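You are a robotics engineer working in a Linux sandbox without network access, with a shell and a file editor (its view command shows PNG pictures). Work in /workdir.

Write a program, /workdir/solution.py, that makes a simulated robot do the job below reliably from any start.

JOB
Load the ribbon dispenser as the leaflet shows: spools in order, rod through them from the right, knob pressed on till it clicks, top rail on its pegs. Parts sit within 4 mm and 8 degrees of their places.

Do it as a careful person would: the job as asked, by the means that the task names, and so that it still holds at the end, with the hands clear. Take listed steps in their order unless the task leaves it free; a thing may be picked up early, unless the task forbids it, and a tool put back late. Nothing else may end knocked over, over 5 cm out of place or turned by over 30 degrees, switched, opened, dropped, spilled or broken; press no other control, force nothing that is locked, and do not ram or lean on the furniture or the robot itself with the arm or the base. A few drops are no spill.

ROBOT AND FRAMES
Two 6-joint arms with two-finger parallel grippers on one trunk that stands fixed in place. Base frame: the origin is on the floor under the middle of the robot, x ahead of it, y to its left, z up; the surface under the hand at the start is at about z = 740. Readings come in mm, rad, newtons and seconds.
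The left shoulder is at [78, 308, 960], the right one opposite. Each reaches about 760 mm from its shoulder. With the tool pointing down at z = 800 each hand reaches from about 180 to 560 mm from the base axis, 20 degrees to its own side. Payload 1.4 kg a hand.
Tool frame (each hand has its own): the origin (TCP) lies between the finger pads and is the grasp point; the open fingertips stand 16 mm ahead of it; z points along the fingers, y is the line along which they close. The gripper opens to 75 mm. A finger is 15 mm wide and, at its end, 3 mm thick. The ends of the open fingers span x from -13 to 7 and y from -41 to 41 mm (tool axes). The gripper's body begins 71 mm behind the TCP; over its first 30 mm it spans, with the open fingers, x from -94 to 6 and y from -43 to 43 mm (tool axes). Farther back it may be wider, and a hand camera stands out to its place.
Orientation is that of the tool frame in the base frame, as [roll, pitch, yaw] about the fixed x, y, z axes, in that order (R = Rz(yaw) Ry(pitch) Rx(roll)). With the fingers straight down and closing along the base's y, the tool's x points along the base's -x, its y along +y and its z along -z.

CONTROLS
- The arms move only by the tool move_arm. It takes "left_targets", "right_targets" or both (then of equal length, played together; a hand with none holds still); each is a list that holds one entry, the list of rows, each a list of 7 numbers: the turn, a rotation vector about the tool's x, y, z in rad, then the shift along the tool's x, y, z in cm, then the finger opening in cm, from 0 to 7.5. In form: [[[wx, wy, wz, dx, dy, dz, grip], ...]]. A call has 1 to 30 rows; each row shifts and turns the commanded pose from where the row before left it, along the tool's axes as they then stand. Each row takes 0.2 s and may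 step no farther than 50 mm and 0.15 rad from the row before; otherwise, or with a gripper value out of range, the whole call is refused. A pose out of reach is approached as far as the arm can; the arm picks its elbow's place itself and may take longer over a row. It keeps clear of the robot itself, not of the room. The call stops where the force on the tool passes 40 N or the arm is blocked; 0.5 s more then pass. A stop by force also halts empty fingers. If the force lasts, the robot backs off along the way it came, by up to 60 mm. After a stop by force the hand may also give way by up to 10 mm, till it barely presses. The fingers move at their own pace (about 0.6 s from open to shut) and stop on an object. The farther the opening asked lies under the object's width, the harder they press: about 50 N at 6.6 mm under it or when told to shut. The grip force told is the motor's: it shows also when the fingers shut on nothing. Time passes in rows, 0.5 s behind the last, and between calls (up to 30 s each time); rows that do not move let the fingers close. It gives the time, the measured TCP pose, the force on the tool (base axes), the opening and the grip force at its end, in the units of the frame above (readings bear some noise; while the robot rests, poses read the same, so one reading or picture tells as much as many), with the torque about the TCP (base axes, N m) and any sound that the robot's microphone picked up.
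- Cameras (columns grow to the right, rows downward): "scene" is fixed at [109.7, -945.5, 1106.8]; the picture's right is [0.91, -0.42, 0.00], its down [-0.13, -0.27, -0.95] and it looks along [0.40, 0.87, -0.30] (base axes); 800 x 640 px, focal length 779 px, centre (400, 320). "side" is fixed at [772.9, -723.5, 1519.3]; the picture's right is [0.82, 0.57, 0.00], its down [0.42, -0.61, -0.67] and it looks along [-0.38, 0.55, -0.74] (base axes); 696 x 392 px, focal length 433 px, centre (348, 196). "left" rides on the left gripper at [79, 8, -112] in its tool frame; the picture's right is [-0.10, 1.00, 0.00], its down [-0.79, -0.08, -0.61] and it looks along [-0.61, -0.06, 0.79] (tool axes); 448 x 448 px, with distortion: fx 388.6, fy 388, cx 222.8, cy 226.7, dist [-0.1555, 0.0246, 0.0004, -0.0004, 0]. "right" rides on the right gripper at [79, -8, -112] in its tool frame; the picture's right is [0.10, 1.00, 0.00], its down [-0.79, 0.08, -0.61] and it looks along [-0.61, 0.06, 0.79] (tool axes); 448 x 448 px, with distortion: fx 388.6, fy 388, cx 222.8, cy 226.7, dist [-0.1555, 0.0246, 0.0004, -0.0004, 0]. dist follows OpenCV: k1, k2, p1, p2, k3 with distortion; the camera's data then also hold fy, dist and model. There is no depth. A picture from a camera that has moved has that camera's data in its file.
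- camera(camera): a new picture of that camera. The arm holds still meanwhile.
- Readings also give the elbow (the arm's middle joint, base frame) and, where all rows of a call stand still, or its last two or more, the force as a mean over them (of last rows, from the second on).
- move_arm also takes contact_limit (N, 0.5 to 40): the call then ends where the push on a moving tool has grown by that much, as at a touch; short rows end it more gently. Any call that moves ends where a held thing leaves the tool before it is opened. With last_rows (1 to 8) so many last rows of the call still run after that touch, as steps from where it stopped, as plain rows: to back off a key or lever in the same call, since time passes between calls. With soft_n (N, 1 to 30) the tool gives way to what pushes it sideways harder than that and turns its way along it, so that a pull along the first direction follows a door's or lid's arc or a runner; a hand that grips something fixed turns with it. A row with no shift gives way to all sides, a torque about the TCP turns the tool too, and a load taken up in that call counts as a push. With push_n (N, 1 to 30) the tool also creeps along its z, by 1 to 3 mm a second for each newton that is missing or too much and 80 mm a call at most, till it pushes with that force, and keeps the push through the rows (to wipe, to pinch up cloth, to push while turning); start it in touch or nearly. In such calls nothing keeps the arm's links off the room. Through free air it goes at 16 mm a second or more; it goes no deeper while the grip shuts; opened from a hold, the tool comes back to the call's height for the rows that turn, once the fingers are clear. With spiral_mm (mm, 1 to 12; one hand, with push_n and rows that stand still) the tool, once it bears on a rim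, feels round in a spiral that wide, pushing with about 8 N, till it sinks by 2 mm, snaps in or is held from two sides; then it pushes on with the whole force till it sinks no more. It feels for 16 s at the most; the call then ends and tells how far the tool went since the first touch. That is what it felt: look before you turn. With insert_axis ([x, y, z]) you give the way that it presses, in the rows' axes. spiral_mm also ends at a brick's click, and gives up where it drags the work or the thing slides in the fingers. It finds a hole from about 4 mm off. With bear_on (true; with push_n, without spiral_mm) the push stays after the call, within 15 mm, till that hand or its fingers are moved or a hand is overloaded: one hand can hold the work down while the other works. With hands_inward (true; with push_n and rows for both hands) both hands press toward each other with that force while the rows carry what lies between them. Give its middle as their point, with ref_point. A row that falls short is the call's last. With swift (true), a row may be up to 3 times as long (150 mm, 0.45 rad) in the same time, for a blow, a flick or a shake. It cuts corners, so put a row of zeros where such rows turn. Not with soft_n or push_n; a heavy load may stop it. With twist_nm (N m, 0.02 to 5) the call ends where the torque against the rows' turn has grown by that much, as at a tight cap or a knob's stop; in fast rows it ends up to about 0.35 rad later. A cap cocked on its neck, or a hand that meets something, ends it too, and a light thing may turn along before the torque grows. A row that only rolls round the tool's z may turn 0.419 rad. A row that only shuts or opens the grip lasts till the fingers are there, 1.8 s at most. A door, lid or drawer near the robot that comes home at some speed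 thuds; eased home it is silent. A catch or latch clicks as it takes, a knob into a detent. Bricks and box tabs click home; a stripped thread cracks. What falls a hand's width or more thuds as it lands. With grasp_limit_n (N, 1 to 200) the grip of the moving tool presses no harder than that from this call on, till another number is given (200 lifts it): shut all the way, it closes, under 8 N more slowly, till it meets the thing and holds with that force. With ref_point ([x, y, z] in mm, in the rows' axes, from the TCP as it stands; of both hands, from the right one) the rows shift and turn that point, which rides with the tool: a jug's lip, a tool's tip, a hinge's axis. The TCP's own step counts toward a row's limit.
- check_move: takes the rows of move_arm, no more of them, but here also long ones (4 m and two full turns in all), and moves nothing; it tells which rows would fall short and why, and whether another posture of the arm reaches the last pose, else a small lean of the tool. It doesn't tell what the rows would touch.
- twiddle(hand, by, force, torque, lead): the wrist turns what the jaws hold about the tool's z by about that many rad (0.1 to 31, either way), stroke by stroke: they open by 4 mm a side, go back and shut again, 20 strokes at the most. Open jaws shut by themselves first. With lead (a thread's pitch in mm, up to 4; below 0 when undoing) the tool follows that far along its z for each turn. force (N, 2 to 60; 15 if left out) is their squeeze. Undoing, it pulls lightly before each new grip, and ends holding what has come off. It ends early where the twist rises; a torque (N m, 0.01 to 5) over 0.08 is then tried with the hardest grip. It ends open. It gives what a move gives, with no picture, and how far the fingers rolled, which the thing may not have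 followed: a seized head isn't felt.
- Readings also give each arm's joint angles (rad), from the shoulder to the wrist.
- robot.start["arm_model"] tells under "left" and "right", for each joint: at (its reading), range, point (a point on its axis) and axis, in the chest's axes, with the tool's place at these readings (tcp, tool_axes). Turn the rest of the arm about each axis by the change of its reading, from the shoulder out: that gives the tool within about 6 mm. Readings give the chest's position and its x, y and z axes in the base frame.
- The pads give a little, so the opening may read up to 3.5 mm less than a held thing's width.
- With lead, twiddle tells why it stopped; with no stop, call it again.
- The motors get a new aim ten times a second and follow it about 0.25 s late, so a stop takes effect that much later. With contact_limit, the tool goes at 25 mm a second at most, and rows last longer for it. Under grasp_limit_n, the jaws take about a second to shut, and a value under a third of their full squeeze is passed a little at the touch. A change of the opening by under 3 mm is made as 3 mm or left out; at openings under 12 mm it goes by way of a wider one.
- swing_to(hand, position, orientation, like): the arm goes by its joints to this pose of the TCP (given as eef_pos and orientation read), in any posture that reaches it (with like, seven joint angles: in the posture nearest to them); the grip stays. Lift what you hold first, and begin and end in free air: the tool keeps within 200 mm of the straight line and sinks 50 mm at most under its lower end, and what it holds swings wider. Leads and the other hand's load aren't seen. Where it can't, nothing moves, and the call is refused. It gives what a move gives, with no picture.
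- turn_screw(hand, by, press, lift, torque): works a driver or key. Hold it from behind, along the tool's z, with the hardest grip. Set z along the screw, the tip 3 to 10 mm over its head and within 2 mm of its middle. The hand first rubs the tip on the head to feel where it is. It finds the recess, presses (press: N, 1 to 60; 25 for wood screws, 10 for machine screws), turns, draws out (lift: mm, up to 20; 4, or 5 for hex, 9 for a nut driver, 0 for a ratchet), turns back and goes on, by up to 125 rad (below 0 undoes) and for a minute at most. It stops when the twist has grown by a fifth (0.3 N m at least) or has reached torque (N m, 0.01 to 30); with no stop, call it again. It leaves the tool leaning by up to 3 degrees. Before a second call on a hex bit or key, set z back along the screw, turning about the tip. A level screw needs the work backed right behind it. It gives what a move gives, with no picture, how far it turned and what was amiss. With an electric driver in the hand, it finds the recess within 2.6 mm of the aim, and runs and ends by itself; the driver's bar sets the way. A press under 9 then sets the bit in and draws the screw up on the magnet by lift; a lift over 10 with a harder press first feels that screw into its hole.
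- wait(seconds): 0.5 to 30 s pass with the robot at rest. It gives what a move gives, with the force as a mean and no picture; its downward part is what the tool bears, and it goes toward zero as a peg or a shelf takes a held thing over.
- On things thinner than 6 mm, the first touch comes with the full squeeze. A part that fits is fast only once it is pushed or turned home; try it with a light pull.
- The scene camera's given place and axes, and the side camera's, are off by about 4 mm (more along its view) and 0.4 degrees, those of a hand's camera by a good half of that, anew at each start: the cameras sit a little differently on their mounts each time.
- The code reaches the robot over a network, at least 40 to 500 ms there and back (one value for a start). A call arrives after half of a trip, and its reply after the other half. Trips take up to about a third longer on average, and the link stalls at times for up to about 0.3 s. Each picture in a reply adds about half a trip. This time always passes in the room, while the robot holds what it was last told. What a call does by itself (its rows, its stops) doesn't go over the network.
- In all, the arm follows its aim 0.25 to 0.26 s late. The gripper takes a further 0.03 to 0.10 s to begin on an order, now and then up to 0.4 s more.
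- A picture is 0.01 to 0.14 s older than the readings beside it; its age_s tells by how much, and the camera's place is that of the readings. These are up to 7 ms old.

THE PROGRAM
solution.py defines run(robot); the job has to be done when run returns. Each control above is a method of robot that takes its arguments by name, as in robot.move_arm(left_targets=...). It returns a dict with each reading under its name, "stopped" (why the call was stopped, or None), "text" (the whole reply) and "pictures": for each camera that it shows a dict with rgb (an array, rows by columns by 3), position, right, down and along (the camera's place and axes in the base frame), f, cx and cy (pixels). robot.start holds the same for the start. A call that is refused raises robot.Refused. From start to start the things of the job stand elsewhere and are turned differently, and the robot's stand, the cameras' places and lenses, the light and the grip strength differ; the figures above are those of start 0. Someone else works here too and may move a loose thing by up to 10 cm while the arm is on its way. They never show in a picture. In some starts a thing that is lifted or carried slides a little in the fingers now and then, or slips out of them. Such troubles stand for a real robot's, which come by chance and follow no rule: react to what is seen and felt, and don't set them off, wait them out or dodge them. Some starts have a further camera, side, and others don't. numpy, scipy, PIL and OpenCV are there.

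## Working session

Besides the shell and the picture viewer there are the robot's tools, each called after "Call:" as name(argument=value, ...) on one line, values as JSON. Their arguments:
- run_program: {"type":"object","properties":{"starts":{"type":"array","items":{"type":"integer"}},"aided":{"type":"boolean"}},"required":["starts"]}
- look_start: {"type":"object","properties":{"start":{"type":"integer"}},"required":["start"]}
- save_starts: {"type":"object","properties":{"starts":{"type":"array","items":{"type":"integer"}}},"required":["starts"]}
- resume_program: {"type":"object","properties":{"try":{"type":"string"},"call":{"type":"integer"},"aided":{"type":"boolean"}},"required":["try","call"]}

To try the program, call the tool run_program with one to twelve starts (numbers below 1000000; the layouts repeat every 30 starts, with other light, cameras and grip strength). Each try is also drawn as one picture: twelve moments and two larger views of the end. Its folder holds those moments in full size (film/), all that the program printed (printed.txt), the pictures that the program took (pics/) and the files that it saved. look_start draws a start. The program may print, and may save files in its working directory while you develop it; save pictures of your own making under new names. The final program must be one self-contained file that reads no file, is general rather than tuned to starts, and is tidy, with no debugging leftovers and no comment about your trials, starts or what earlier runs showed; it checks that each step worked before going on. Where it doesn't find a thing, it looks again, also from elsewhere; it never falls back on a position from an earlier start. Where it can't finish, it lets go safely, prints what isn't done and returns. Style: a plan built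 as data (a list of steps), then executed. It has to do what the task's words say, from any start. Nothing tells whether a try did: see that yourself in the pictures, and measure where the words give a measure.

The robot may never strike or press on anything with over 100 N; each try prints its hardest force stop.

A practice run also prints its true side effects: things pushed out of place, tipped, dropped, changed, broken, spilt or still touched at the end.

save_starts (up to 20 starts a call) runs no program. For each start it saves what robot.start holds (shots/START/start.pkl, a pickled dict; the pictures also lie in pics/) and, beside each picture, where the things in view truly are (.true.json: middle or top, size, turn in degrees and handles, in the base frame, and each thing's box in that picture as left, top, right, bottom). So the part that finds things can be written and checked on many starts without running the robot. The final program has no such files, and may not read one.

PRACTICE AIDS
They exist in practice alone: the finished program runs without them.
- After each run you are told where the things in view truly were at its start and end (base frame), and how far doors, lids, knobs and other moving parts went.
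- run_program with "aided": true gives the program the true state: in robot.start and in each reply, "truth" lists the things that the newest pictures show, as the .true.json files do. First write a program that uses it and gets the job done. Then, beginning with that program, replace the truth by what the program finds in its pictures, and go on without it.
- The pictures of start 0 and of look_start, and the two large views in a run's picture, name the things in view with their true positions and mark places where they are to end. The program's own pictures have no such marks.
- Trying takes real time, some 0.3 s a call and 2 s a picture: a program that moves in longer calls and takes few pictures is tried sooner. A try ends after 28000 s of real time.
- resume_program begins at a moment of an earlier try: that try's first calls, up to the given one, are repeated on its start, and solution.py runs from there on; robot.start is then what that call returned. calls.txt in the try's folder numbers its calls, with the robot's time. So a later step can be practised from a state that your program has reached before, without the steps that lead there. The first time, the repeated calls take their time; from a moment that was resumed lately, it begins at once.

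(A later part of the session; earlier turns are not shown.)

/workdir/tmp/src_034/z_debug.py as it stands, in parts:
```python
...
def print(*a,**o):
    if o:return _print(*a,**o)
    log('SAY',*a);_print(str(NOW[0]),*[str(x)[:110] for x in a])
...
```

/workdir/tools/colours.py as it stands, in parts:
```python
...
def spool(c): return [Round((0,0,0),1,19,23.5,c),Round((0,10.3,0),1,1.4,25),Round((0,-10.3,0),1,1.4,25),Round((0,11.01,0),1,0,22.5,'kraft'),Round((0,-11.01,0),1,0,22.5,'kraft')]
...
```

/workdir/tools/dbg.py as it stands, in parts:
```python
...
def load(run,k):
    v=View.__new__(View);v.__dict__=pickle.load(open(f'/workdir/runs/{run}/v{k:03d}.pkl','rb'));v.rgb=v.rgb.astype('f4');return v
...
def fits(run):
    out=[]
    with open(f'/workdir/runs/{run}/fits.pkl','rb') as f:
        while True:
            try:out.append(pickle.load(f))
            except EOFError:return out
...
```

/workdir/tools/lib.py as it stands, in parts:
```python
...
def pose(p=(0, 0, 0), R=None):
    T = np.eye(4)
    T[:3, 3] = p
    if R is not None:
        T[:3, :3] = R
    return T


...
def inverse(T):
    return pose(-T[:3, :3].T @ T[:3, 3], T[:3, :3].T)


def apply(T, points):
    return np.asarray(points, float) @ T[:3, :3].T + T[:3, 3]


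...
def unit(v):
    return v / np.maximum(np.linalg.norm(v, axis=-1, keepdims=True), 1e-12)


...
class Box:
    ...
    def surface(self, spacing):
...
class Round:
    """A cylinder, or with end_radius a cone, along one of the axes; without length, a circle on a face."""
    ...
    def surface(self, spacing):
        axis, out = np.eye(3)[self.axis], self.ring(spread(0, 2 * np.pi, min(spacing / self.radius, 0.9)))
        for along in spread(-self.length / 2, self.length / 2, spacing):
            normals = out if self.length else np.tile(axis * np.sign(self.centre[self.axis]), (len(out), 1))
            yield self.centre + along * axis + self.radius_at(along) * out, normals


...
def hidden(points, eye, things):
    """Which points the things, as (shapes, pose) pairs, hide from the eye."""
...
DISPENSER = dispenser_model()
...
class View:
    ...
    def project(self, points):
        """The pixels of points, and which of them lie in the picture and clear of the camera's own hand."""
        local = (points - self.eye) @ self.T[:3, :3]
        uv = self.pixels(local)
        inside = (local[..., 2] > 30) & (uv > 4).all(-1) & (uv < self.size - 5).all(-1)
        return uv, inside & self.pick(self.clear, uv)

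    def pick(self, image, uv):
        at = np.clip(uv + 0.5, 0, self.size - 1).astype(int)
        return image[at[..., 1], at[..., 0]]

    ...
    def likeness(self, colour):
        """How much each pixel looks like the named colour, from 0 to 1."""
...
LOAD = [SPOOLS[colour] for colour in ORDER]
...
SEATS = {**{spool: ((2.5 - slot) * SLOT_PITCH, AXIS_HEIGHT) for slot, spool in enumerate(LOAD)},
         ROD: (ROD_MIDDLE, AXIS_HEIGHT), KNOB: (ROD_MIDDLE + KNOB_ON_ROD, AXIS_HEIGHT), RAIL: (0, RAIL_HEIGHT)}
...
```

```bash
cd /workdir; cat src/c_arm.py; cat tools/fake.py; cat src/z_debug.py
```

```text
# --------------------------------------------------------------------------------------------- the arms

OPEN = 75.0
SAFE_HEIGHT = 130.0
EASY_BEND = 0.65
STAND_FRONT, STAND_TOP = 173, 868
HAND_HULL = [(x, side * y, z) for side in (-1, 1) for x, y, z in (
    (7, 42, 16), (7, 52, -35), (7, 59, -55), (7, 66, -75), (-94, 62, -71), (96, 30, -99), (110, 30, -117))]
FRICTION = np.array([0.3, 0.8, 0.6, 0.46, 0.48, 0.45]) * DEG
STIFFNESS = np.array([80, 80, 80, 10.5, 10.5, 10.5]) * 1000.0
AS_MM = np.array([1, 1, 1, 200, 200, 200])


class Chain:
    """An arm's joints as the robot describes them, in the base frame."""

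    def __init__(self, model, chest):
        self.used = np.linalg.norm(model["axis"], axis=1) > 0.5
        self.rest, self.range, points, axes = (np.array(model[key], float)[self.used]
                                               for key in ("at", "range", "point", "axis"))
        self.points, self.axes = points + chest, unit(axes)
        self.tool = pose(np.add(model["tcp"], chest), turn(rotvec(np.transpose(model["tool_axes"]))))

    def forward(self, q):
        """The tool's pose, and how it moves with each joint."""
        T, points, axes = np.eye(4), [], []
        for point, axis, angle in zip(self.points, self.axes, q - self.rest):
            points.append(apply(T, point))
            axes.append(T[:3, :3] @ axis)
            R = turn(axis * angle)
            T = T @ pose(point - R @ point, R)
        T = T @ self.tool
        return T, np.c_[np.cross(axes, T[:3, 3] - points), axes].T


def solve_joints(forward, target, q, limits):
    """The joint angles near q at which forward gives the target, or None."""
    for _ in range(40):
        T, J = forward(q)
        error, J = gap(T, target) * AS_MM, J * AS_MM[:, None]
        if norm(error) < 0.02:
            return q
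        step = np.linalg.solve(J.T @ J + 25 * np.eye(6), J.T @ error)
        q = np.clip(q + step * min(1, 0.5 / np.abs(step).max()), *limits.T)
    return None


class Calibration:
    """Where a hand truly is for given joint angles: a Kalman filter that learns from the hand's pictures.

    Its state has six rows: the stand's offset, the joints' zeros, their sag, their slack, the tool's
    offset, and what is left over, which fades as the hand moves on.
    """
    LEFT_OVER = np.array([0.5, 0.5, 0.5, 0.002, 0.002, 0.002])

    def __init__(self, chain, board):
        self.chain, self.board = chain, board
        self.state = np.array([(0, 0, 4, 0, -DEG, 0), np.zeros(6), np.array([0, 0.6, -0.3, 1.1, 0.9, 0.1]) * DEG,
                               np.array([-0.1, 0, 0, 0, -0.1, -0.1]) * DEG, np.zeros(6), np.zeros(6)])
        doubt = np.r_[10, 10, 4, 0.007, 0.007, 0.02, [0.012] * 3, [0.04] * 3, [0.007] * 6, [0.0012] * 6,
                      1.5, 1.5, 1.5, 0.008, 0.008, 0.008, self.LEFT_OVER]
        self.covariance = np.diag(doubt ** 2)

    @property
    def slack(self):
        return self.state[3]

    def load(self, q):
        return -self.chain.forward(q)[1][2] / 400

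    def forward(self, q):
        stand, zero, sag, _, tool, left_over = self.state
        T, J = self.chain.forward(q + zero + sag * self.load(q))
        frame = nudged(np.eye(4), stand) @ inverse(self.board)
        return nudged(frame @ T @ nudged(np.eye(4), tool), left_over), np.kron(np.eye(2), frame[:3, :3]) @ J

    def sensitivity(self, q, way, eye):
        """How the pose of the hand's camera depends on the state."""
        T, J = self.forward(q)
        return carried(eye - T[:3, 3]) @ np.c_[carried(T[:3, 3]), J, J * self.load(q), J * way,
                                               np.kron(np.eye(2), T[:3, :3]), np.eye(6)]

    def fade(self, travel):
        kept = np.exp(-travel / 60)
        scale = np.r_[np.ones(30), [kept] * 6]
        self.state[5] *= kept
        self.covariance *= np.outer(scale, scale)
        self.covariance[30:, 30:] += np.diag(self.LEFT_OVER ** 2 * (1 - kept ** 2))

    def learn(self, view, q, way):
        """Corrects the view's pose and the state by the grid in the picture, if enough of it shows."""
        H, expected = self.sensitivity(q, way, view.eye), view.T
        before = H @ self.covariance @ H.T + np.diag(np.square(0.3 * self.LEFT_OVER))
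        after = pose_from_grid(view, before)
        if after is not None:
            gain = self.covariance @ H.T @ np.linalg.inv(before)
            self.state += (gain @ gap(expected, view.T)).reshape(6, 6)
            self.covariance -= gain @ (before - after) @ gain.T


class Arm:
    """One arm, steered by where its hand truly is."""

    def __init__(self, robot, name, board):
        self.robot, self.name, self.side = robot, name, 1 if name == "left" else -1
        self.chain = Chain(robot.start["arm_model"][name], robot.start["chest position"])
        self.calibration = Calibration(self.chain, board)
        self.motors, self.way, self.bias = self.chain.rest, np.zeros(6), np.zeros(6)
        self.sounds, self.shyness = [], 0.0
        self.read(robot.start)
        self.aim, self.goal, self.grip = self.told, self.joints, OPEN
        view = View(robot.start["pictures"][name])
        self.mount, self.mount_known = inverse(self.told) @ view.T, False
        self.check_mount(view)
        self.held, self.grasp, self.in_hand, self.way_out = None, None, np.eye(4), None

    def check_mount(self, view):
        if not self.mount_known and (mount := camera_mount(view, self.mount, self.opening)) is not None:
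            self.mount, self.mount_known = mount, True

    def read(self, reply):
        """Takes in a reply; the motors' angles are refined by the told pose, which is read more finely."""
        value = {key.removeprefix(self.name + "_"): item for key, item in reply.items()}
        self.opening, self.elbow = value["grip_width"], value["elbow"]
        self.sounds += [line for line in reply["text"].splitlines() if line.startswith("heard")]
        self.told = pose(value["eef_pos"], Rotation.from_euler("xyz", value["orientation"]).as_matrix())
        rough = np.array(value["joint angles"])[self.chain.used]
        T, J = self.chain.forward(rough)
        J = J * AS_MM[:, None]
        motors = rough + np.linalg.solve(J.T @ J + 100 * np.eye(6), J.T @ (gap(T, self.told) * AS_MM))
        self.calibration.fade(norm(J @ (motors - self.motors)) + 0.5)
        self.way = np.clip(self.way + (motors - self.motors) / (0.1 * DEG), -1, 1)
        self.motors = motors

    @property
    def joints(self):
        return self.motors + self.calibration.slack * self.way

    @property
    def T(self):
        return self.calibration.forward(self.joints)[0]

    def links(self):
        """Points along the arm from its foot to the gripper's body, in the board's frame."""
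        joints = [*apply(inverse(self.calibration.board), [*self.chain.points[:2], self.elbow]),
                  *apply(self.T, [(-45, 0, -290), (-110, 0, -250), (-45, 0, -220), (-45, 0, -90)])]
        return np.vstack([np.linspace(a, b, 8) for a, b in zip(joints, joints[1:])])

    def look(self):
        """A new picture from the hand's camera, placed in the board's frame."""
        self.read(self.robot.wait(seconds=0.5))
        view = View(self.robot.camera(camera=self.name)["pictures"][self.name])
        self.check_mount(view)
        view.T = self.T @ self.mount
        view.mask_hand(self.mount, self.opening)
        self.calibration.learn(view, self.joints, self.way)
        view.balance()
        return view

    def count_cells(self, views):
        """Puts the hand and its views right where the board's outline shows them to be whole grid cells off."""
        votes = sum(outline_votes(view, -CELLS).sum(1) for view in views) - 10 * CELLS.any(1)
        self.calibration.state[0, :3] += CELLS[votes.argmax()]
        for view in views:
            view.T = shifted(view.T, CELLS[votes.argmax()])

    def solve(self, target, near=None, margin=0.08):
        return solve_joints(self.calibration.forward, target, self.chain.rest if near is None else near,
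                            self.chain.range + (margin, -margin))

    def reaches(self, *targets, bend=0.0):
        """Whether the hand gets to all the targets, its elbow bent that far, clear of the stand and the shoulders."""
        for T in targets:
            if (q := self.solve(T)) is None or q[2] < bend:
                return False
            x, y, z = apply(self.chain.forward(q)[0], HAND_HULL).T
            front = np.select([z < STAND_TOP, np.abs(np.abs(y) - 300) < 75], [STAND_FRONT, 120], 60)
            if (x < front + self.shyness).any():
                return False
        return True

    def sees_its_tips(self):
        """Whether the line from the hand's camera to its fingertips passes clear of the robot's stand."""
        x, _, z = np.linspace(*apply(self.calibration.board @ self.T, [self.mount[:3, 3], 16 * Z]), 30).T
        return not ((x < STAND_FRONT) & (z < STAND_TOP)).any()

    def above(self, T, height):
        """T raised to the height, and drawn toward the shoulder as far as the reach asks."""
        T = shifted(T, max(height - T[2, 3], 0) * Z)
        inward = unit((apply(inverse(self.calibration.board), self.chain.points[0]) - T[:3, 3]) * (1, 1, 0))
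        choices = (shifted(T, drawn * inward) for drawn in (0, 15, 30, -20, 50, -40, 80))
        return next((choice for choice in choices if self.solve(choice, margin=0.04) is not None), T)

    def line(self, target, step, q=None):
        """Joint angles along the straight way to the target, at most step mm apart; from q or the last goal."""
        q = self.goal if q is None else q
        start, path = self.calibration.forward(q)[0], []
        whole = gap(start, target)
        for share in eased(max(norm(whole[:3]), norm(whole[3:]) * 300), step):
            q = self.solve(nudged(start, share * whole), q, margin=0.02)
            if q is None:
                raise Trouble(f"the {self.name} hand can't reach far enough")
            path.append(q)
        return path

    def lines(self, targets, step):
        path = [self.goal]
        for target in targets:
            path += self.line(target, step, path[-1])
        return path[1:]

    def swing(self, target, q):
        """Joint angles along the joints' own way from q to the target."""
        last = self.solve(target, margin=0.02)
        if last is None:
            raise Trouble(f"the {self.name} hand can't reach far enough")
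        return [q + share * (last - q) for share in eased(400 * norm(last - q), 45)]

    def led(self, path):
        """Aims for the motors that lead each joint along the path by its friction, and then relax."""
        aims, lead = [], np.zeros(6)
        for q in path + path[-1:]:
            lead = np.clip(lead + (q - self.goal) / (0.05 * DEG), -1, 1)
            aims.append(q + self.bias + (FRICTION - self.calibration.slack) * lead)
            self.goal = q
        return aims + [self.goal + self.bias]

    def shaken(self, path, strength):
        """Aims along the path with a tremor that keeps the joints from sticking and then dies away."""
        swings = np.r_[[strength] * (len(path) - 1), np.geomspace(strength, 1, 16), 0]
        swings *= (-1) ** np.arange(len(swings))[::-1]
        self.goal = path[-1]
        return [q + self.bias + swing * FRICTION * (1, 1, -1, 1, 1, 1)
                for q, swing in zip(path + path[-1:] * 16, swings)]

    def strained(self, point, last_force, force, rock=0.0):
        """Aims that lie so far beyond the joints that the hand, staying where it is, pushes at the point.

        At the full force the hand rocks round the point by the angle rock, so that nothing stays jammed.
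        """
        T, J = self.calibration.forward(self.goal)
        J = carried(point - T[:3, 3]) @ J
        round_trip = [np.r_[0, 0, 0, np.cos(angle), 0, np.sin(angle)] * rock for angle in spread(0, 2 * np.pi, 0.6)]
        steps = [(push, np.zeros(6)) for push in np.linspace(last_force, force, 10)]
        steps += [(force, step) for step in (*round_trip * bool(rock), *np.zeros((4, 6)))]
        return [self.goal + self.bias + J[:3].T @ push / STIFFNESS + np.linalg.solve(J, step)
                + (-1) ** k * FRICTION * (k < len(steps) - 2) for k, (push, step) in enumerate(steps)]

    def rows(self, aims):
        """Rows for move_arm, rounded as the robot rounds them so that its aim stays known."""
        rows = []
        for q in aims:
            start = self.aim
            whole = gap(start, self.chain.forward(q)[0])
            count = int(max(norm(whole[:3]) / 48, norm(whole[3:]) / 0.145)) + 1
            for k in range(count):
                step = inverse(self.aim) @ nudged(start, whole * (k + 1) / count)
                spin, shift = (rotvec(step[:3, :3]) / DEG).round(2) * DEG, step[:3, 3].round(1)
                self.aim = self.aim @ pose(shift, turn(spin))
                rows.append([*spin.tolist(), *(shift / 10).tolist(), self.grip / 10])
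        return rows

    def route(self, target, height=SAFE_HEIGHT):
        """Aims that take the hand to the target, over the top of all that stands on the board."""
        path = self.line(self.above(self.calibration.forward(self.goal)[0], height), 30)
        over = self.above(target, height)
        try:
            path += self.line(over, 45, path[-1])
        except Trouble:
            path += self.swing(over, path[-1])
        return self.led(path + self.line(target, 30, path[-1]))

    def go(self, target, height=SAFE_HEIGHT):
        play({self: self.route(target, height)})
        self.check_arrival()

    def move(self, *targets, step=25.0):
        """Goes straight from one target to the next."""
        play({self: self.led(self.lines(targets, step))})

    def check_arrival(self):
        miss = distance(self.T, self.calibration.forward(self.goal)[0])
        if miss > 15:
            raise Trouble(f"the {self.name} hand stopped {miss:.0f} mm short of its aim")

    def ease(self, *targets, step=1.5, strength=2.3):
        """Goes slowly from one target to the next, trembling, so that what it holds can find its way."""
        play({self: self.shaken(self.lines(targets, step), strength)})
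        self.way = np.zeros(6)

    def settle(self, target, within=1.5):
        """Comes to rest at a near target in free air, as close as the joints allow."""
        for _ in range(5):
            self.ease(target, step=6.0, strength=2.8)
            short = np.clip(self.goal - self.joints, -0.4 * DEG, 0.4 * DEG)
            self.bias = np.clip(self.bias + 0.3 * short, -0.6 * DEG, 0.6 * DEG)
            if norm(gap(self.T, target) * (1, 1, 0.6, 80, 80, 80)) < within:
                break

    def aim_anew(self):
        """After a move that fell short, makes the place where the hand is the one that it is aimed at."""
        angles = Rotation.from_matrix(self.told[:3, :3]).as_euler("xyz")
        self.aim, self.goal = self.told, self.joints
        with suppress(self.robot.Refused):
< truncated lines 307-317 >
...ceil(1.5 * length / step + 0.01))
    times = np.arange(1, count + 1) / count
    return times * times * (3 - 2 * times)


def call(rows, **options):
    """One call of move_arm with the rows of one arm or of both."""
    robot = next(iter(rows)).robot
    try:
        reply = robot.move_arm(**{f"{arm.name}_targets": [part] for arm, part in rows.items()}, **options)
    except robot.Refused as refusal:
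        faults = [Trouble(f"the move was refused: {refusal}")]
    else:
        for arm in rows:
            arm.read(reply)
        lines = reply["text"].splitlines()
        faults = [FellShort(line) for line in lines if "out of reach" in line]
        for arm in rows:
            arm.shyness += 5 * any(line.startswith(arm.name) and "robot's body" in line for line in lines)
        faults += [Trouble(line) for line in lines if "leant on" in line]
        faults += [Trouble(reply["stopped"])] if reply["stopped"] else []
    if faults:
        for arm in rows:
            arm.aim_anew()
        raise faults[-1]


def play(aims):
    """Sends one arm or both together through their motors' aims."""
    rows = {arm: arm.rows(part) for arm, part in aims.items()}
    count = max(map(len, rows.values()), default=0)
    rows = {arm: part + [[0] * 6 + [arm.grip / 10]] * (count - len(part)) for arm, part in rows.items()}
    for first in range(0, count, 30):
        call({arm: part[first:first + 30] for arm, part in rows.items()})


def hand_pose(place, yaw, tilt=0.0, lean=0.0):
    """Fingers down, with the camera looking along yaw; tilt swings them that way, lean to the left of it."""
    return pose(place, turn(Z * yaw) @ turn(X * lean) @ turn(Y * (np.pi - tilt)))


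def tip_pose(place, yaw, tilt=0.0):
    """The hand's pose that has the middle of its fingertips at the place."""
    return hand_pose(place, yaw, tilt) @ pose((-0.4, 0, -16))


def view_pose(spot, reach, yaw, tilt=0.0, lean=0.0):
    """The hand's pose from which its camera sees the spot that far away, clear of the fingers."""
    return hand_pose(spot, yaw, tilt, lean) @ pose((0.39 * reach - 79, 0, 112 - 0.92 * reach))


def sight(arm, spot, reach, yaws):
    """A pose that the arm gets to from which its camera sees the spot, looking along one of the yaws (degrees)."""
    for aside in (0, 30, -30, 60, -60):
        for tilt, lean in ((10, 0), (20, 0), (0, 0), (15, 15), (15, -15), (-10, 0), (30, 0), (30, 30), (30, -30)):
            for yaw in yaws:
                T = view_pose(spot, reach, (yaw + aside) * DEG, tilt * DEG, lean * DEG)
                if arm.reaches(T):
                    return T
    raise Trouble(f"the {arm.name} hand can't get its camera where it should look")


def go_near(targets):
    """Takes one hand or both to poses in free air, where it is no matter if they fall a little short."""
    with suppress(FellShort):
        play({arm: arm.route(T) for arm, T in targets.items()})
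"""kinematic mock: fake.py layouts... [drop=part,x,y,yaw,rest] [rand=seed]"""
import lib
from dbg import *
import traceback
NAMES={'ribbon dispenser':DISPENSER,'spool rod':ROD,'red top rail':RAIL,'red end knob':KNOB,**{c+' satin spool':m for c,m in SPOOLS.items()}}
class Refused(Exception):pass
class V:
    def __init__(s,T):s.T=T;s.eye=T[:3,3]
class Fake:
    Refused=Refused
    def __init__(s,n):
        s.start,th=shot(n);s.B=tpose(th['grey project board'],746);s.world={}
        for k,m in NAMES.items():
            p=apply(inverse(s.B),th[k]['centre'])
            s.world[m]=flat_pose(p[0],p[1],0,np.radians(th[k]['yaw']-th['grey project board']['yaw'])) if m is DISPENSER else flat_pose(*p)
        s.home=dict(s.world);s.cmd={h:read_pose(s.start,h) for h in('left','right')};s.q={h:np.array(s.start[h+'_joint angles']) for h in s.cmd}
        s.open={h:75. for h in s.cmd};s.held={};s.t=0;s.hits={};s.fitted={};s.drop=None;s.step='';s.near=999;s.calls=0
    def reply(s,stopped=None,text=''):
        r={'stopped':stopped,'text':text}
        for h,T in s.cmd.items():r.update({h+'_eef_pos':T[:3,3],h+'_orientation':Rotation.from_matrix(T[:3,:3]).as_euler('xyz'),h+'_joint angles':s.q[h],h+'_force':[0,0,0],h+'_elbow':[0,0,0],h+'_grip_width':s.open[h]})
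        return r
    def hand(s,h):a=s.arms[h];return a.calibration.forward(s.q[h][a.chain.used])[0]
    def wait(s,**k):return s.reply()
    def swing_to(s,**k):return s.reply()
    def move_arm(s,**k):
        s.calls+=1;text=''
        for i in range(len(next(v for n,v in k.items() if 'targ' in n)[0])):
            s.t+=.2
            for h,a in s.arms.items():
                if h+'_targets' not in k:continue
                r=np.array(k[h+'_targets'][0][i]);assert norm(r[3:6])<=5 and norm(r[:3])<=.15 and 0<=r[6]<=7.5
                s.cmd[h]=s.cmd[h]@pose(r[3:6]*10,turn(r[:3]))
                q=solve_joints(a.chain.forward,s.cmd[h],s.q[h][a.chain.used],a.chain.range)
                if q is None:text+='out of reach\n'
                else:s.q[h][a.chain.used]=q
                T=s.hand(h)
                c=apply(s.cmd[h],HAND_HULL);m=(c[:,0]-np.select([c[:,2]<862,abs(abs(c[:,1])-300)<75],[165,112],50)).min()
                if m<0:s.hits[(s.step,h,'BODY')]=min(round(m),s.hits.get((s.step,h,'BODY'),0))
                if r[6]==0 and h not in s.held and s.open[h]>0:
                    m=min(s.world,key=lambda m:np.linalg.norm(apply(s.world[m],(0,-99,0) if m is ROD else (0,0,20) if m is DISPENSER else 0*Z)-apply(T,10*Z)))
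                    s.held[h]=(m,inverse(T)@s.world[m]);s.held[h][1][1,3]=0;s.open[h]=57 if m is DISPENSER else {ROD:21,KNOB:21,RAIL:28}.get(m,49);s.z0=T[2,3]
                elif r[6]>0:
                    if h in s.held:
                        m=s.held.pop(h)[0];W=s.world[m];p=apply(inverse(s.world[DISPENSER]),W[:3,3])
                        if m is DISPENSER:s.world[m]=flat_pose(*W[:2,3],0,yaw_of(W))
                        elif abs(p[0])<5 and abs(p[1])<112 and p[2]>30:
                            y={ROD:-5.5,KNOB:102.5,RAIL:0}.get(m,round((p[1]-13.5)/27)*27+13.5);s.fitted[m]=pose((0,y,78.5 if m is RAIL else 40.6));s.world[m]=s.world[DISPENSER]@s.fitted[m]
                        else:s.world[m]=flat_pose(*W[:2,3],m.rests[0][0] if distance(W,s.home[m])<6 else m.rests[1][0],np.arctan2(-W[0,1],W[1,1]))
                    s.open[h]=r[6]*10
                if h=='right' and s.open[h]==6 and KNOB in s.fitted:
                    y=apply(inverse(s.world[DISPENSER])@T,(6.3,0,11))
                    if y[2]<50 and y[1]+110>s.fitted[ROD][1,3]:
                        for m,o in((ROD,110),(KNOB,218)):s.fitted[m][1,3]=y[1]+o;s.world[m]=s.world[DISPENSER]@s.fitted[m]
                if s.pressing:text+='heard: snap\n'*(i==0);continue
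                skip=[]
                if h in s.held:
                    m,ih=s.held[h];s.world[m]=T@ih;skip=[m]
                    if m is DISPENSER:
                        for p,L in s.fitted.items():s.world[p]=s.world[m]@L
                        skip+=list(s.fitted)
                    elif s.drop and s.drop[0] is m and T[2,3]>s.z0+40:
                        s.world[m]=s.drop[1];s.drop=None;del s.held[h];s.open[h]=0;return s.reply('left the tool')
                    pts=apply(s.world[m],m.surface[0])
                    for o,W in s.world.items():
                        if o in skip or (o is DISPENSER and abs(apply(inverse(W),s.world[m][:3,3])[0])<6) or (m is ROD and o in s.fitted) or (m is KNOB and o is ROD):continue
                        if inside(pts,o,W):s.hits[(s.step,'held '+m.name,o.name)]=1
                if i%2==0:
                    pts=apply(T,hand_points(s.open[h]+2))
                    if pts[:,2].min()<-2.5:s.hits[(s.step,h,'board')]=round(pts[:,2].min())
                    for o,W in s.world.items():
                        if o not in skip and inside(pts,o,W):s.hits[(s.step,h,o.name)]=s.hits.get((s.step,h,o.name),0)+1
            if i%3==0 and not s.pressing:
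                P=[apply(s.hand(h),np.vstack([hand_points(75)[::3],[(-45,0,-z) for z in(100,150,200)]])) for h in s.cmd];d=cKDTree(P[0]).query(P[1])[0].min()
                if d<s.near:s.near=d;s.nearstep=s.step
        return s.reply(text=text)
def inside(p,o,W):
    if np.linalg.norm(p-W[:3,3],axis=1).min()>125:return False
    p=apply(inverse(W),p)
    for sh in o.shapes:
        if isinstance(sh,Box):
            if ((p>np.add(sh.low,1.5))&(p<np.add(sh.high,-1.5))).all(1).any():return True
        elif sh.length>4:
            d=np.roll(p-sh.centre,-sh.axis,1)
            if ((abs(d[:,0])<sh.length/2-1.5)&(np.hypot(d[:,1],d[:,2])<sh.radius-1.5)).any():return True
    return False
R=None;VERB=False
def f_measure(m,views,guess,*a,**o):
    W=R.world[m]
    if distance(W,guess)>15:return Fit(guess,0,0)
    ax=W[:3,1]*(np.sign(W[:3,1]@guess[:3,1]) if m.turn_span==np.pi else 1)
    return Fit(pose(W[:3,3],turn(np.cross(guess[:3,1],ax))@guess[:3,:3]),1,100,1) if ax@guess[:3,1]>.9 else Fit(guess,0,0)
def f_find(m,views,rests,mid,half,others=()):
    return Fit(R.world[m],1,100,1) if (abs(R.world[m][:2,3]-mid)<half).all() else Fit(np.eye(4),0,0)
def bearings(b):
    b.board=R.B;b.left,b.right=b.arms=[Arm(R,h,R.B) for h in('left','right')];R.arms={a.name:a for a in b.arms}
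    for a in b.arms:a.calibration.state[3]=0
_sq=lib.squeeze_together
def sq(b):R.pressing=True;r=_sq(b);R.pressing=False;return r
_att=lib.attempt
def att(b,st):R.step=st.name;return _att(b,st)
lib.measure=f_measure;lib.find=f_find;lib.camera_mount=lambda *a:None;lib.log=lambda *a:VERB and print(*a);lib.U=U;lib.FRICTION=np.zeros(6)
lib.Arm.look=lambda s:V(s.T@s.mount);lib.Bench.scene=lambda s:None;lib.squeeze_together=sq;lib.attempt=att
lib.label_shows=lambda v,D:apply(inverse(R.world[DISPENSER]),v.eye)[0]<0
lib.hole_shows=lambda v,F:apply(inverse(R.world[KNOB]),F[:3,3])[1]<0
lib.PLAN[0].action=bearings;lib.Arm.count_cells=lambda *a:None
def trial(n,drop=None,steps=None,setup=None):
    global R
    R=Fake(n);R.pressing=False;R.drop=drop;b=Bench(R);t=time.time()
    if setup:setup(R)
    try:lib.carry_out(b,[lib.PLAN[k] for k in steps] if steps else lib.PLAN)
    except Exception:traceback.print_exc()
    print(n,'t %.0f cpu %.0f'%(R.t,time.time()-t),'fitted',len(R.fitted),'D',R.world[DISPENSER][:2,3].round(),round(yaw_of(R.world[DISPENSER])/DEG),'near %.0f'%R.near,R.nearstep[:12],R.hits or '',flush=True)
    return b
if __name__=='__main__':
    for n in sys.argv[1:]:trial(int(n))


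import pickle,traceback,base64,zlib,io,time
np.set_printoptions(precision=2,suppress=True,linewidth=170)
U=np.array([1,1,1,57.3,57.3,57.3])
SAVED=[];NOW=[0,0];RESUME=None
def log(*a):
    with open('log.txt','a') as f: print('%d/%.0f'%tuple(NOW),*[('%.2f'%x if isinstance(x,float) else x) for x in a],file=f)
class Proxy:
    def __init__(s,r):s.r=r;s.start=r.start;s.Refused=r.Refused
    def __getattr__(s,n):
        def f(**k):
            NOW[0]+=1;r=getattr(s.r,n)(**k);NOW[1]=r.get('time',NOW[1]);note_truth(r)
            if n!='camera':
                for l in r['text'].split('\n'):
                    if not l.startswith(('stops so far','time','left_','right_','chest','head pan','left joints','right joints')):log('  TEXT',l)
                if r.get('stopped'):log('  STOPPED',r['stopped'])
            return r
        return f
def keep(v,tag=''):
    pickle.dump(dict(v.__dict__,maps={},rgb=v.rgb.astype('u1'),tag=tag,fits=None),open('v%03d.pkl'%len(SAVED),'wb'));v.k=len(SAVED);SAVED.append(tag)
_read=Arm.read
def read(self,r):_read(self,r);self.force=np.array(r[self.name+'_force'])
Arm.read=read
_pfg=pose_from_grid
def pose_from_grid(v,c):
    r=_pfg(v,c);v.on_grid=r is not None;return r
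_look=Arm.look
def look(self):
    b=self.T;t=self.told;v=_look(self);v.hand=self.T;v.opening=self.opening;v.mount=self.mount;keep(v,self.name)
    log(' look',v.k,self.name,v.on_grid,(gap(b,self.T)*U).round(1),'creep %.1f'%norm(gap(t,self.told)[:3]),'at',self.T[:3,3].round(),'grip',self.opening);return v
Arm.look=look
_scene=Bench.scene
def scene(self):
    v=_scene(self);keep(v,'scene');log(' scene',v.k);return v
Bench.scene=scene
_measure=measure;DEPTH=[0]
def record(m,views,f):
    with open('fits.pkl','ab') as o:pickle.dump((m.name,[v.k for v in views],f.T,f.support,f.merit),o)
def measure(m,views,guess,*a,**o):
    f=_measure(m,views,guess,*a,**o)
    if not DEPTH[0]:log('  fit',m.name,(gap(guess,f.T)*U).round(1),'sup',f.support,'merit',float(f.merit),'n',f.points);record(m,views,f)
    return f
_find=find
def find(m,views,*a,**o):
    DEPTH[0]+=1;f=_find(m,views,*a,**o);DEPTH[0]-=1
    log('  FIND',m.name,f.T[:3,3].round(1),'yaw',float(yaw_of(f.T)/DEG),'pitch',float(np.arcsin(f.T[2,1])/DEG),'sup',f.support,'merit',float(f.merit));record(m,views,f);return f
_tinit=Trouble.__init__
def tinit(self,*a):_tinit(self,*a);self.logged=False
Trouble.__init__=tinit
CLASSES={c.__name__:c for c in(Bench,Arm,Chain,Calibration,Grasp)}
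class Pk(pickle.Pickler):
    def persistent_id(s,o):
        if isinstance(o,Proxy):return 'robot'
        if isinstance(o,Model):return 'm:'+o.name
        if isinstance(o,type) and o.__name__ in CLASSES:return 'c:'+o.__name__
def unpk(b,robot):
    class Up(pickle.Unpickler):
        def persistent_load(s,i):return robot if i=='robot' else CLASSES[i[2:]] if i[0]=='c' else {m.name:m for m in PARTS}[i[2:]]
    return Up(io.BytesIO(b)).load()
def checkpoint(bench,k):
    with open('c%d.pkl'%k,'wb') as f:Pk(f).dump(bench)
    open('c%d.txt'%k,'w').write(str(NOW[0]))
_attempt=attempt
_ease=Arm.ease
_play=play
def play(aims):
    t=_play(aims)
    with open('moves.txt','a') as f:
        for a in aims:print(NOW[0],a.name,len(aims[a]),(gap(a.calibration.forward(a.goal)[0],a.T)*U).round(1),'F',a.force,file=f)
    return t
def ease(self,*ts,**o):
    _ease(self,*ts,**o);target=ts[-1];a=len(ts)
    with open('ease.txt','a') as f:print(NOW[0],self.name,a,o,(gap(target,self.T)*U).round(1),'q',((self.joints-self.goal)/DEG).round(2),'bias',(self.bias/DEG).round(2),file=f)
Arm.ease=ease
def attempt(bench,step):
    k=PLAN.index(step);checkpoint(bench,k);log('STEP',k,step.name,'real %.0f'%(time.time()-T0));return _attempt(bench,step)
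_print=print
def print(*a,**o):
    if o:return _print(*a,**o)
    log('SAY',*a);_print(str(NOW[0]),*[str(x)[:110] for x in a])
_in=in_dispenser
def in_dispenser(b,arm,y=0.0):
    p=_in(b,arm,y);log('  at',arm.held and arm.held.name,y,p,arm.force);return p
def _wrap(name):
    f=globals()[name]
    def g(*a,**o):
        log(' >',name,*[x.name for x in a if hasattr(x,'name')]);return f(*a,**o)
    globals()[name]=g
for _n in('lay_ready','free_hands','grip','put_down','recover','carry_plan'):_wrap(_n)
_run=run;T0=time.time()
def run(robot):
    robot=Proxy(robot)
    if RESUME is None:_run(robot)
    else:
        k,NOW[0],data=RESUME;bench=unpk(zlib.decompress(base64.b64decode(data)),robot);carry_out(bench,PLAN[k:])
    log('END real %.0f'%(time.time()-T0))
TRUE={}
def note_truth(r):
    for t in r.get('truth') or []:
        TRUE[t['name']]=t
        pickle.dump((NOW[0],t),open('truths.pkl','ab'))
```

```bash
cd /workdir; cat src/a_geometry.py; sed -n 300,320p src/c_arm.py; cat tools/build.sh tools/dev.sh; cat tmp/stage.py
```

```text
"""Loads the ribbon dispenser: six spools, the rod, the knob and the top rail.

All planning is done in the frame of the project board (origin in the middle of its top, x away from the
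robot, y to the left, z up; mm and rad).  The grid printed on the board tells the true pose of a hand in
every picture, and the parts are measured by fitting models of them to the same pictures.
"""
from contextlib import suppress
from dataclasses import dataclass, field, replace
from functools import cached_property, partial

import cv2
import numpy as np
from scipy.spatial import cKDTree
from scipy.spatial.transform import Rotation

X, Y, Z = np.eye(3)
DEG = np.pi / 180


class Trouble(Exception):
    """A step did not work out; the text tells what was seen or felt."""


class FellShort(Trouble):
    """A hand came only near its aim, which is beyond its reach or too close to the robot itself."""


# ---------------------------------------------------------------------------------------------- poses

def turn(rotvec):
    return cv2.Rodrigues(np.asarray(rotvec, float))[0]


def rotvec(R):
    return Rotation.from_matrix(R).as_rotvec()


def pose(p=(0, 0, 0), R=None):
    T = np.eye(4)
    T[:3, 3] = p
    if R is not None:
        T[:3, :3] = R
    return T


def flat_pose(x, y, z, yaw=0.0, pitch=0.0):
    """A pose whose x axis is level; pitch raises its y axis."""
    return pose((x, y, z), turn(Z * yaw) @ turn(X * pitch))


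def inverse(T):
    return pose(-T[:3, :3].T @ T[:3, 3], T[:3, :3].T)


def apply(T, points):
    return np.asarray(points, float) @ T[:3, :3].T + T[:3, 3]


def nudged(T, step):
    """T shifted by step[:3] and turned about its own origin by step[3:], both in the outer axes."""
    return pose(T[:3, 3] + step[:3], turn(step[3:]) @ T[:3, :3])


def shifted(T, shift):
    return pose(T[:3, 3] + shift, T[:3, :3])


def carried(lever):
    """The matrix that turns a small step of a body into that of its point at the end of the lever."""
    return np.block([[np.eye(3), np.cross(lever, np.eye(3))], [np.zeros((3, 3)), np.eye(3)]])


def gap(A, B):
    """The step that nudges A into B."""
    return np.r_[B[:3, 3] - A[:3, 3], rotvec(B[:3, :3] @ A[:3, :3].T)]


def distance(A, B, lever=0.0):
    """How far B is from A; a turn counts as the way that it moves the end of the lever."""
    return norm(gap(A, B) * (1, 1, 1, lever, lever, lever))


def yaw_of(T):
    return np.arctan2(-T[0, 1], T[1, 1])


def pitch_of(axis):
    return np.arcsin(np.clip(axis[2], -1, 1))


def wrapped(angle, period=2 * np.pi):
    return (angle + period / 2) % period - period / 2


def norm(v):
    return float(np.linalg.norm(v))


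def unit(v):
    return v / np.maximum(np.linalg.norm(v, axis=-1, keepdims=True), 1e-12)


# --------------------------------------------------------------------------------------------- shapes

@dataclass
class Box:
    low: tuple
    high: tuple
    colour: str = None
    drawn: bool = True

    def edges(self, eye, spacing):
        low, high = np.array(self.low, float), np.array(self.high, float)
        for k in range(3):
            i, j = (k + 1) % 3, (k + 2) % 3
            along = spread(low[k] + 1.5, high[k] - 1.5, spacing)
            for a in (low[i], high[i]):
                for b in (low[j], high[j]):
                    points = np.zeros((len(along), 3))
                    points[:, k], points[:, i], points[:, j] = along, a, b
                    yield points, np.tile(np.eye(3)[k], (len(along), 1))

    def blocks(self, points, eye):
        way = eye - points
        way = np.where(np.abs(way) < 1e-9, 1e-9, way)
        a, b = (np.array(self.low) + 0.15 - points) / way, (np.array(self.high) - 0.15 - points) / way
        return np.minimum(np.maximum(a, b).min(1), 1) > np.maximum(np.minimum(a, b).max(1), 0)

    def surface(self, spacing):
        for k in range(3):
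            i, j = (k + 1) % 3, (k + 2) % 3
            a, b = np.meshgrid(*(spread(self.low[m], self.high[m], spacing) for m in (i, j)))
            for level, side in ((self.low[k], -1), (self.high[k], 1)):
                points = np.zeros((a.size, 3))
                points[:, i], points[:, j], points[:, k] = a.ravel(), b.ravel(), level
                yield points, np.tile(side * np.eye(3)[k], (a.size, 1))


@dataclass
class Round:
    """A cylinder, or with end_radius a cone, along one of the axes; without length, a circle on a face."""
    centre: tuple
    axis: int
    length: float
    radius: float
    colour: str = None
    end_radius: float = None
    rims: tuple = (-1, 1)
    drawn: bool = True

    def ring(self, angles):
        out = np.zeros((len(angles), 3))
        out[:, (self.axis + 1) % 3], out[:, (self.axis + 2) % 3] = np.cos(angles), np.sin(angles)
        return out

    def radius_at(self, along):
        if self.end_radius is None:
            return self.radius + 0 * along
        return self.radius + (self.end_radius - self.radius) * (along / self.length + 0.5)

    def edges(self, eye, spacing):
        axis, centre = np.eye(3)[self.axis], np.array(self.centre, float)
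        for side in self.rims if self.length else (0,):
            along = side * self.length / 2
            radius = self.radius_at(along)
            out = self.ring(spread(0, 2 * np.pi, min(spacing / radius, 0.4)))
            yield centre + along * axis + radius * out, np.cross(axis, out)
        a, b = np.roll(eye - centre, -self.axis)[1:]
        if self.length > 4 and np.hypot(a, b) > self.radius + 1:
            along = spread(1 - self.length / 2, self.length / 2 - 1, spacing)[:, None]
            half = np.arccos(self.radius / np.hypot(a, b))
            for out in self.ring(np.arctan2(b, a) + np.array([half, -half])):
                yield centre + along * axis + self.radius_at(along) * out, np.tile(axis, (len(along), 1))

    def blocks(self, points, eye):
        if not self.length:
            return np.zeros(len(points), bool)
        start, way = (np.roll(v, -self.axis, 1) for v in (points - self.centre, eye - points))
        half = self.length / 2 - 0.15
        ends = (np.array([-half, half]) - start[:, :1]) / np.where(np.abs(way[:, :1]) < 1e-9, 1e-9, way[:, :1])
        first, last = np.maximum(ends.min(1), 0), np.minimum(ends.max(1), 1)
        nearest = -(start[:, 1:] * way[:, 1:]).sum(1) / np.maximum((way[:, 1:] ** 2).sum(1), 1e-9)
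        at = start + np.clip(nearest, first, last)[:, None] * way
        return (first < last) & (np.hypot(at[:, 1], at[:, 2]) < self.radius_at(at[:, 0]) - 0.15)

    def surface(self, spacing):
        axis, out = np.eye(3)[self.axis], self.ring(spread(0, 2 * np.pi, min(spacing / self.radius, 0.9)))
        for along in spread(-self.length / 2, self.length / 2, spacing):
            normals = out if self.length else np.tile(axis * np.sign(self.centre[self.axis]), (len(out), 1))
            yield self.centre + along * axis + self.radius_at(along) * out, normals


def spread(low, high, spacing):
    """The middles of equal stretches, about spacing long, between low and high."""
    count = max(1, round((high - low) / spacing))
    return low + (np.arange(count) + 0.5) * (high - low) / count


def points_on(things):
    """Points on the things, given as (shapes, pose) pairs."""
    return np.vstack([apply(T, points) for shapes, T in things for shape in shapes for points, _ in shape.surface(8)])


def hidden(points, eye, things):
    """Which points the things, as (shapes, pose) pairs, hide from the eye."""
    out = np.zeros(len(points), bool)
    for shapes, T in things:
        local, local_eye = apply(inverse(T), points), apply(inverse(T), eye)
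        for shape in shapes:
            out |= shape.blocks(local, local_eye)
    return out
                break

    def aim_anew(self):
        """After a move that fell short, makes the place where the hand is the one that it is aimed at."""
        angles = Rotation.from_matrix(self.told[:3, :3]).as_euler("xyz")
        self.aim, self.goal = self.told, self.joints
        with suppress(self.robot.Refused):
            self.read(self.robot.swing_to(hand=self.name, position=self.aim[:3, 3].tolist(),
                                          orientation=angles.tolist()))

    def set_grip(self, opening, **options):
        self.grip = opening
        call({self: [[0] * 6 + [opening / 10]] * 2}, **options)


def eased(length, step):
    """Shares of a way, at most step mm apart, that start and end gently."""
    count = int(np.ceil(1.5 * length / step + 0.01))
    times = np.arange(1, count + 1) / count
    return times * times * (3 - 2 * times)

#!/bin/bash
# usage: build.sh [extra files]  -> /workdir/solution.py and /workdir/tools/lib.py
cd /workdir; cat src/[a-e]_*.py > tools/lib.py; cat tools/lib.py "$@" > solution.py; python3 -m py_compile solution.py
#!/bin/bash
# dev.sh [RUN STEP] [extra.py]: debug build, optionally resuming at a checkpoint
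cd /workdir; : > tmp/resume.py
if [ -d "runs/$1" ] && [ -n "$1" ]; then python3 - "$1" "$2" <<'PY'
import sys,base64,zlib
r,k=sys.argv[1:];n=int(open(f'runs/{r}/c{k}.txt').read())
open('tmp/resume.py','w').write('RESUME=(%s,%d,%r)\n'%(k,n,base64.b64encode(zlib.compress(open(f'runs/{r}/c{k}.pkl','rb').read()))))
print('resume',r,'call',n)
PY
shift; shift; fi
tools/build.sh src/z_debug.py tmp/resume.py "$@"

import random
STAGE={}
_sgrip=grip
def grip(bench,arm,model,grasp):
    _sgrip(bench,arm,model,grasp)
    if 'plan' not in STAGE:
        rng=random.Random(str(bench.board[:2,3].round(3)))
        def when(top):return rng.randint(4,30) if rng.random()<.65 else rng.randint(30,top)
        STAGE['plan']={ROD:when(260),rng.choice([KNOB,RAIL]):when(110),SPOOLS[rng.choice(ORDER)]:when(80)}
        log('STAGED',{m.name:k for m,k in STAGE['plan'].items()})
    arm.slip=STAGE['plan'].pop(model,None)
_scall=call
def call(rows,**o):
    for arm in rows:
        if arm.held and not o and getattr(arm,'slip',None) is not None:
            n=len(rows[arm]);k=arm.slip
            if k>=n:arm.slip-=n;continue
            arm.slip=None;wide=min(arm.opening+7,75)/10
            part={a:[list(x) for x in (r+[[0]*6+[r[-1][6]]]*3)[:min(k+3,30)]] for a,r in rows.items()}
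            for x in part[arm][min(k,27):]:x[6]=wide
            name=arm.held.name;where=(arm.T@arm.in_hand)[:3,3]
            try:
                _scall(part);_scall({arm:[[0]*6+[wide]]*3});_scall({arm:[[0]*7]*2})
            except Trouble:pass
            for a in rows:a.aim_anew()
            raise Trouble('STAGED slip of %s, hand at %s, opening %.0f'%(name,arm.T[:3,3].round(),arm.opening))
    return _scall(rows,**o)
```

```bash
cd /workdir/tools; cat > /tmp/v2.py <<'E'
from dbg import *
import re
def band(view,spool,T,D):
    points,normals=(np.vstack(p) for p in zip(*Round((0,0,0),1,15,23.5).surface(2.5)))
    P=apply(T,points);N=normals@T[:3,:3].T
    uv,ok=view.project(P);ok&=((unit(view.eye-P)*N).sum(1)>0.3)&~hidden(P,view.eye,[(DISPENSER.shapes,D)])
    return view.pick(view.likeness(spool.colour),uv[ok]).mean() if ok.any() else -1,ok.sum()
for run in sorted(glob.glob('/workdir/runs/035_start*')):
    run=run.split('/')[-1];F=fits(run);seen=set()
    for n,vs,T,sup,mer in F:
        if n=='dispenser' and len(vs)==1 and vs[0] not in seen:
            v=load(run,vs[0])
            e=apply(inverse(T),v.eye)
            if v.tag=='right' and abs(e[1])<60 and abs(e[0])>80 and e[2]>190:
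                seen.add(vs[0]);b=np.array([band(v,sp,T@pose((0,*SEATS[sp])),T) for sp in LOAD])
                if b[:,0].max()>.3: print(run[9:],vs[0],e.round(),b[:,0],b[:,1].min())
E
PYTHONPATH=.:$PYTHONPATH python3 /tmp/v2.py
```

```text
1020 12 [141.   6. 235.] [0.02 0.13 0.01 0.02 0.35 0.01] 128.0
1020 13 [-83.  -6. 214.] [0.02 0.41 0.01 0.02 0.15 0.  ] 114.0
1020 31 [-84.  -6. 216.] [0.02 0.3  0.01 0.02 0.11 0.01] 112.0
1020 59 [-139.   -6.  231.] [0.9  0.98 0.93 0.97 0.78 0.92] 112.0
1023 9 [-142.   -7.  233.] [0.02 0.01 0.01 0.02 0.58 0.  ] 95.0
1023 10 [-82.  -6. 221.] [0.02 0.11 0.01 0.02 0.35 0.  ] 123.0
1023 33 [-141.   -7.  234.] [0.91 0.95 0.94 0.02 0.24 0.01] 105.0
1023 46 [-142.   -8.  234.] [0.9  0.95 0.93 0.98 0.77 0.87] 107.0
1029 9 [143.   9. 235.] [0.02 0.09 0.01 0.02 0.5  0.  ] 96.0
1029 33 [-141.   -9.  236.] [0.92 0.99 0.97 0.02 0.24 0.01] 100.0
1029 42 [-142.   -8.  235.] [0.91 0.98 0.97 0.99 0.79 0.01] 99.0
1029 47 [-142.  -10.  235.] [0.92 0.99 0.97 0.99 0.81 0.93] 103.0
1032 9 [-148.   -8.  238.] [0.02 0.14 0.01 0.02 0.34 0.  ] 112.0
1032 10 [-128.   -6.  195.] [0.02 0.22 0.01 0.02 0.36 0.01] 120.0
1032 44 [-147.   -7.  237.] [0.9  0.98 0.93 0.99 0.74 0.01] 107.0
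1032 47 [-147.   -7.  237.] [0.87 0.97 0.92 0.99 0.8  0.01] 102.0
1032 53 [-146.   -8.  236.] [0.89 0.97 0.93 0.99 0.79 0.88] 107.0
1032 54 [-146.   -7.  237.] [0.88 0.97 0.94 0.99 0.8  0.9 ] 108.0
1032 64 [-146.   -6.  236.] [0.88 0.97 0.93 0.99 0.8  0.9 ] 108.0
1032 65 [-146.   -7.  236.] [0.89 0.97 0.93 0.98 0.8  0.89] 106.0
1032 66 [-146.   -6.  236.] [0.89 0.97 0.92 0.98 0.8  0.89] 106.0
1032 67 [-146.   -6.  236.] [0.89 0.97 0.93 0.98 0.8  0.88] 106.0
1032 68 [-146.   -5.  236.] [0.89 0.97 0.91 0.99 0.8  0.9 ] 106.0
1032 78 [-148.   -7.  237.] [0.89 0.97 0.94 0.99 0.8  0.89] 101.0
1032 79 [-147.   -6.  237.] [0.89 0.97 0.93 0.98 0.79 0.88] 104.0
1032 80 [-148.   -7.  237.] [0.89 0.97 0.93 0.99 0.8  0.89] 100.0
1032 81 [-147.   -6.  236.] [0.89 0.97 0.93 0.99 0.79 0.88] 108.0
1032 82 [-146.   -6.  237.] [0.87 0.97 0.92 0.99 0.8  0.9 ] 108.0
1032 88 [-146.   -8.  236.] [0.89 0.97 0.93 0.98 0.79 0.86] 108.0
1032 89 [-146.   -7.  236.] [0.89 0.97 0.92 0.98 0.79 0.86] 109.0
1032 99 [-147.   -7.  236.] [0.9  0.97 0.94 0.99 0.79 0.87] 106.0
1032 100 [-148.   -8.  237.] [0.9  0.97 0.93 0.99 0.79 0.88] 103.0
1032 101 [-148.   -8.  237.] [0.9  0.97 0.94 0.99 0.79 0.88] 104.0
1032 102 [-148.   -8.  237.] [0.9  0.97 0.93 0.99 0.79 0.88] 101.0
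1032 103 [-147.   -7.  238.] [0.88 0.97 0.93 0.99 0.79 0.89] 108.0
1032 108 [-146.   -8.  237.] [0.88 0.97 0.93 0.98 0.79 0.87] 107.0
1037 21 [-142.   -7.  231.] [0.02 0.21 0.01 0.02 0.31 0.01] 102.0
1037 45 [-141.   -7.  231.] [0.9  0.99 0.9  0.02 0.24 0.01] 105.0
1037 58 [-141.   -8.  231.] [0.89 0.99 0.9  0.98 0.74 0.93] 106.0
1041 10 [-87.  -7. 218.] [0.02 0.4  0.01 0.02 0.14 0.  ] 117.0
1041 50 [-144.   -7.  232.] [0.94 0.99 0.98 0.98 0.84 0.92] 113.0
1041 51 [-145.   -6.  234.] [0.94 0.99 0.98 0.99 0.84 0.93] 108.0
1041 61 [-145.   -7.  233.] [0.94 0.99 0.98 0.99 0.84 0.95] 111.0
1041 62 [-146.   -7.  233.] [0.93 0.99 0.98 0.99 0.83 0.93] 109.0
1041 63 [-145.   -6.  233.] [0.93 0.99 0.99 0.99 0.84 0.92] 109.0
1041 73 [-147.   -8.  232.] [0.94 0.99 0.98 0.99 0.84 0.92] 104.0
1041 74 [-146.   -8.  232.] [0.94 0.99 0.98 0.99 0.84 0.94] 103.0
1050 13 [-85.  -9. 218.] [0.02 0.38 0.01 0.02 0.11 0.  ] 114.0
1050 43 [-145.   -8.  235.] [0.9  0.22 0.01 0.02 0.22 0.01] 106.0
1050 44 [-84.  -7. 218.] [0.92 0.3  0.01 0.02 0.1  0.01] 116.0
1050 46 [-146.   -9.  236.] [0.92 0.24 0.01 0.02 0.25 0.01] 102.0
1050 67 [-145.   -9.  234.] [0.91 0.96 0.89 0.98 0.77 0.92] 105.0
1050 68 [-144.   -9.  235.] [0.92 0.98 0.89 0.98 0.76 0.92] 106.0
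1050 78 [-145.  -10.  235.] [0.92 0.97 0.88 0.98 0.77 0.92] 106.0
1050 79 [-145.   -9.  235.] [0.92 0.98 0.89 0.99 0.77 0.92] 106.0
1050 89 [-145.   -9.  235.] [0.92 0.99 0.87 0.98 0.77 0.93] 108.0
1050 90 [-146.   -9.  235.] [0.91 0.98 0.87 0.98 0.77 0.92] 107.0
1050 91 [-145.   -9.  235.] [0.91 0.98 0.89 0.98 0.76 0.92] 107.0
1050 101 [-144.   -9.  235.] [0.9  0.98 0.88 0.99 0.77 0.92] 106.0
1050 104 [-146.   -9.  235.] [0.9  0.98 0.88 0.98 0.77 0.91] 104.0
1050 114 [-145.   -9.  235.] [0.92 0.98 0.88 0.98 0.77 0.92] 107.0
1053 9 [-144.   -7.  234.] [0.02 0.25 0.01 0.02 0.33 0.  ] 95.0
1053 12 [-144.   -8.  235.] [0.02 0.34 0.01 0.02 0.22 0.01] 96.0
1059 9 [142.   7. 235.] [0.02 0.59 0.01 0.02 0.34 0.03] 102.0
1059 10 [144.  10. 234.] [0.02 0.18 0.01 0.02 0.37 0.  ] 106.0
1059 11 [-81. -10. 217.] [0.02 0.17 0.01 0.02 0.39 0.  ] 122.0
1059 25 [-144.   -9.  236.] [0.91 0.23 0.01 0.02 0.23 0.01] 106.0
1059 43 [-143.   -8.  233.] [0.93 0.99 0.89 0.99 0.74 0.01] 106.0
1059 48 [-144.   -9.  234.] [0.91 0.99 0.93 0.99 0.75 0.9 ] 103.0
1059 61 [-144.   -8.  236.] [0.92 0.99 0.91 0.99 0.75 0.91] 102.0
1059 64 [-142.   -7.  235.] [0.91 0.99 0.94 0.99 0.76 0.91] 102.0
1063 9 [-143.   -7.  232.] [0.02 0.02 0.01 0.02 0.65 0.  ] 104.0
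1063 10 [-81.  -5. 214.] [0.02 0.12 0.01 0.02 0.39 0.  ] 115.0
1063 37 [-144.   -5.  234.] [0.93 0.98 0.96 1.   0.21 0.01] 107.0
1063 46 [-139.   -6.  230.] [0.93 0.99 0.97 0.99 0.79 0.91] 114.0
1063 69 [-142.   -5.  234.] [0.95 0.99 0.96 0.99 0.79 0.91] 108.0
1063 72 [-142.   -3.  233.] [0.93 0.99 0.96 0.98 0.8  0.91] 102.0
1063 92 [-140.   -5.  231.] [0.92 0.99 0.93 0.99 0.79 0.9 ] 109.0
1063 102 [-142.   -6.  231.] [0.94 0.99 0.94 0.99 0.79 0.92] 99.0
1063 105 [-140.   -4.  233.] [0.95 0.99 0.94 0.99 0.79 0.91] 109.0
1063 108 [-143.   -4.  233.] [0.93 0.99 0.93 0.99 0.8  0.9 ] 103.0
1066 9 [-141.   -8.  230.] [0.02 0.07 0.01 0.02 0.42 0.  ] 96.0
1066 13 [-80.  -8. 211.] [0.02 0.33 0.01 0.02 0.17 0.  ] 115.0
1066 51 [-138.   -9.  228.] [0.93 0.99 0.92 0.99 0.77 0.91] 101.0
```

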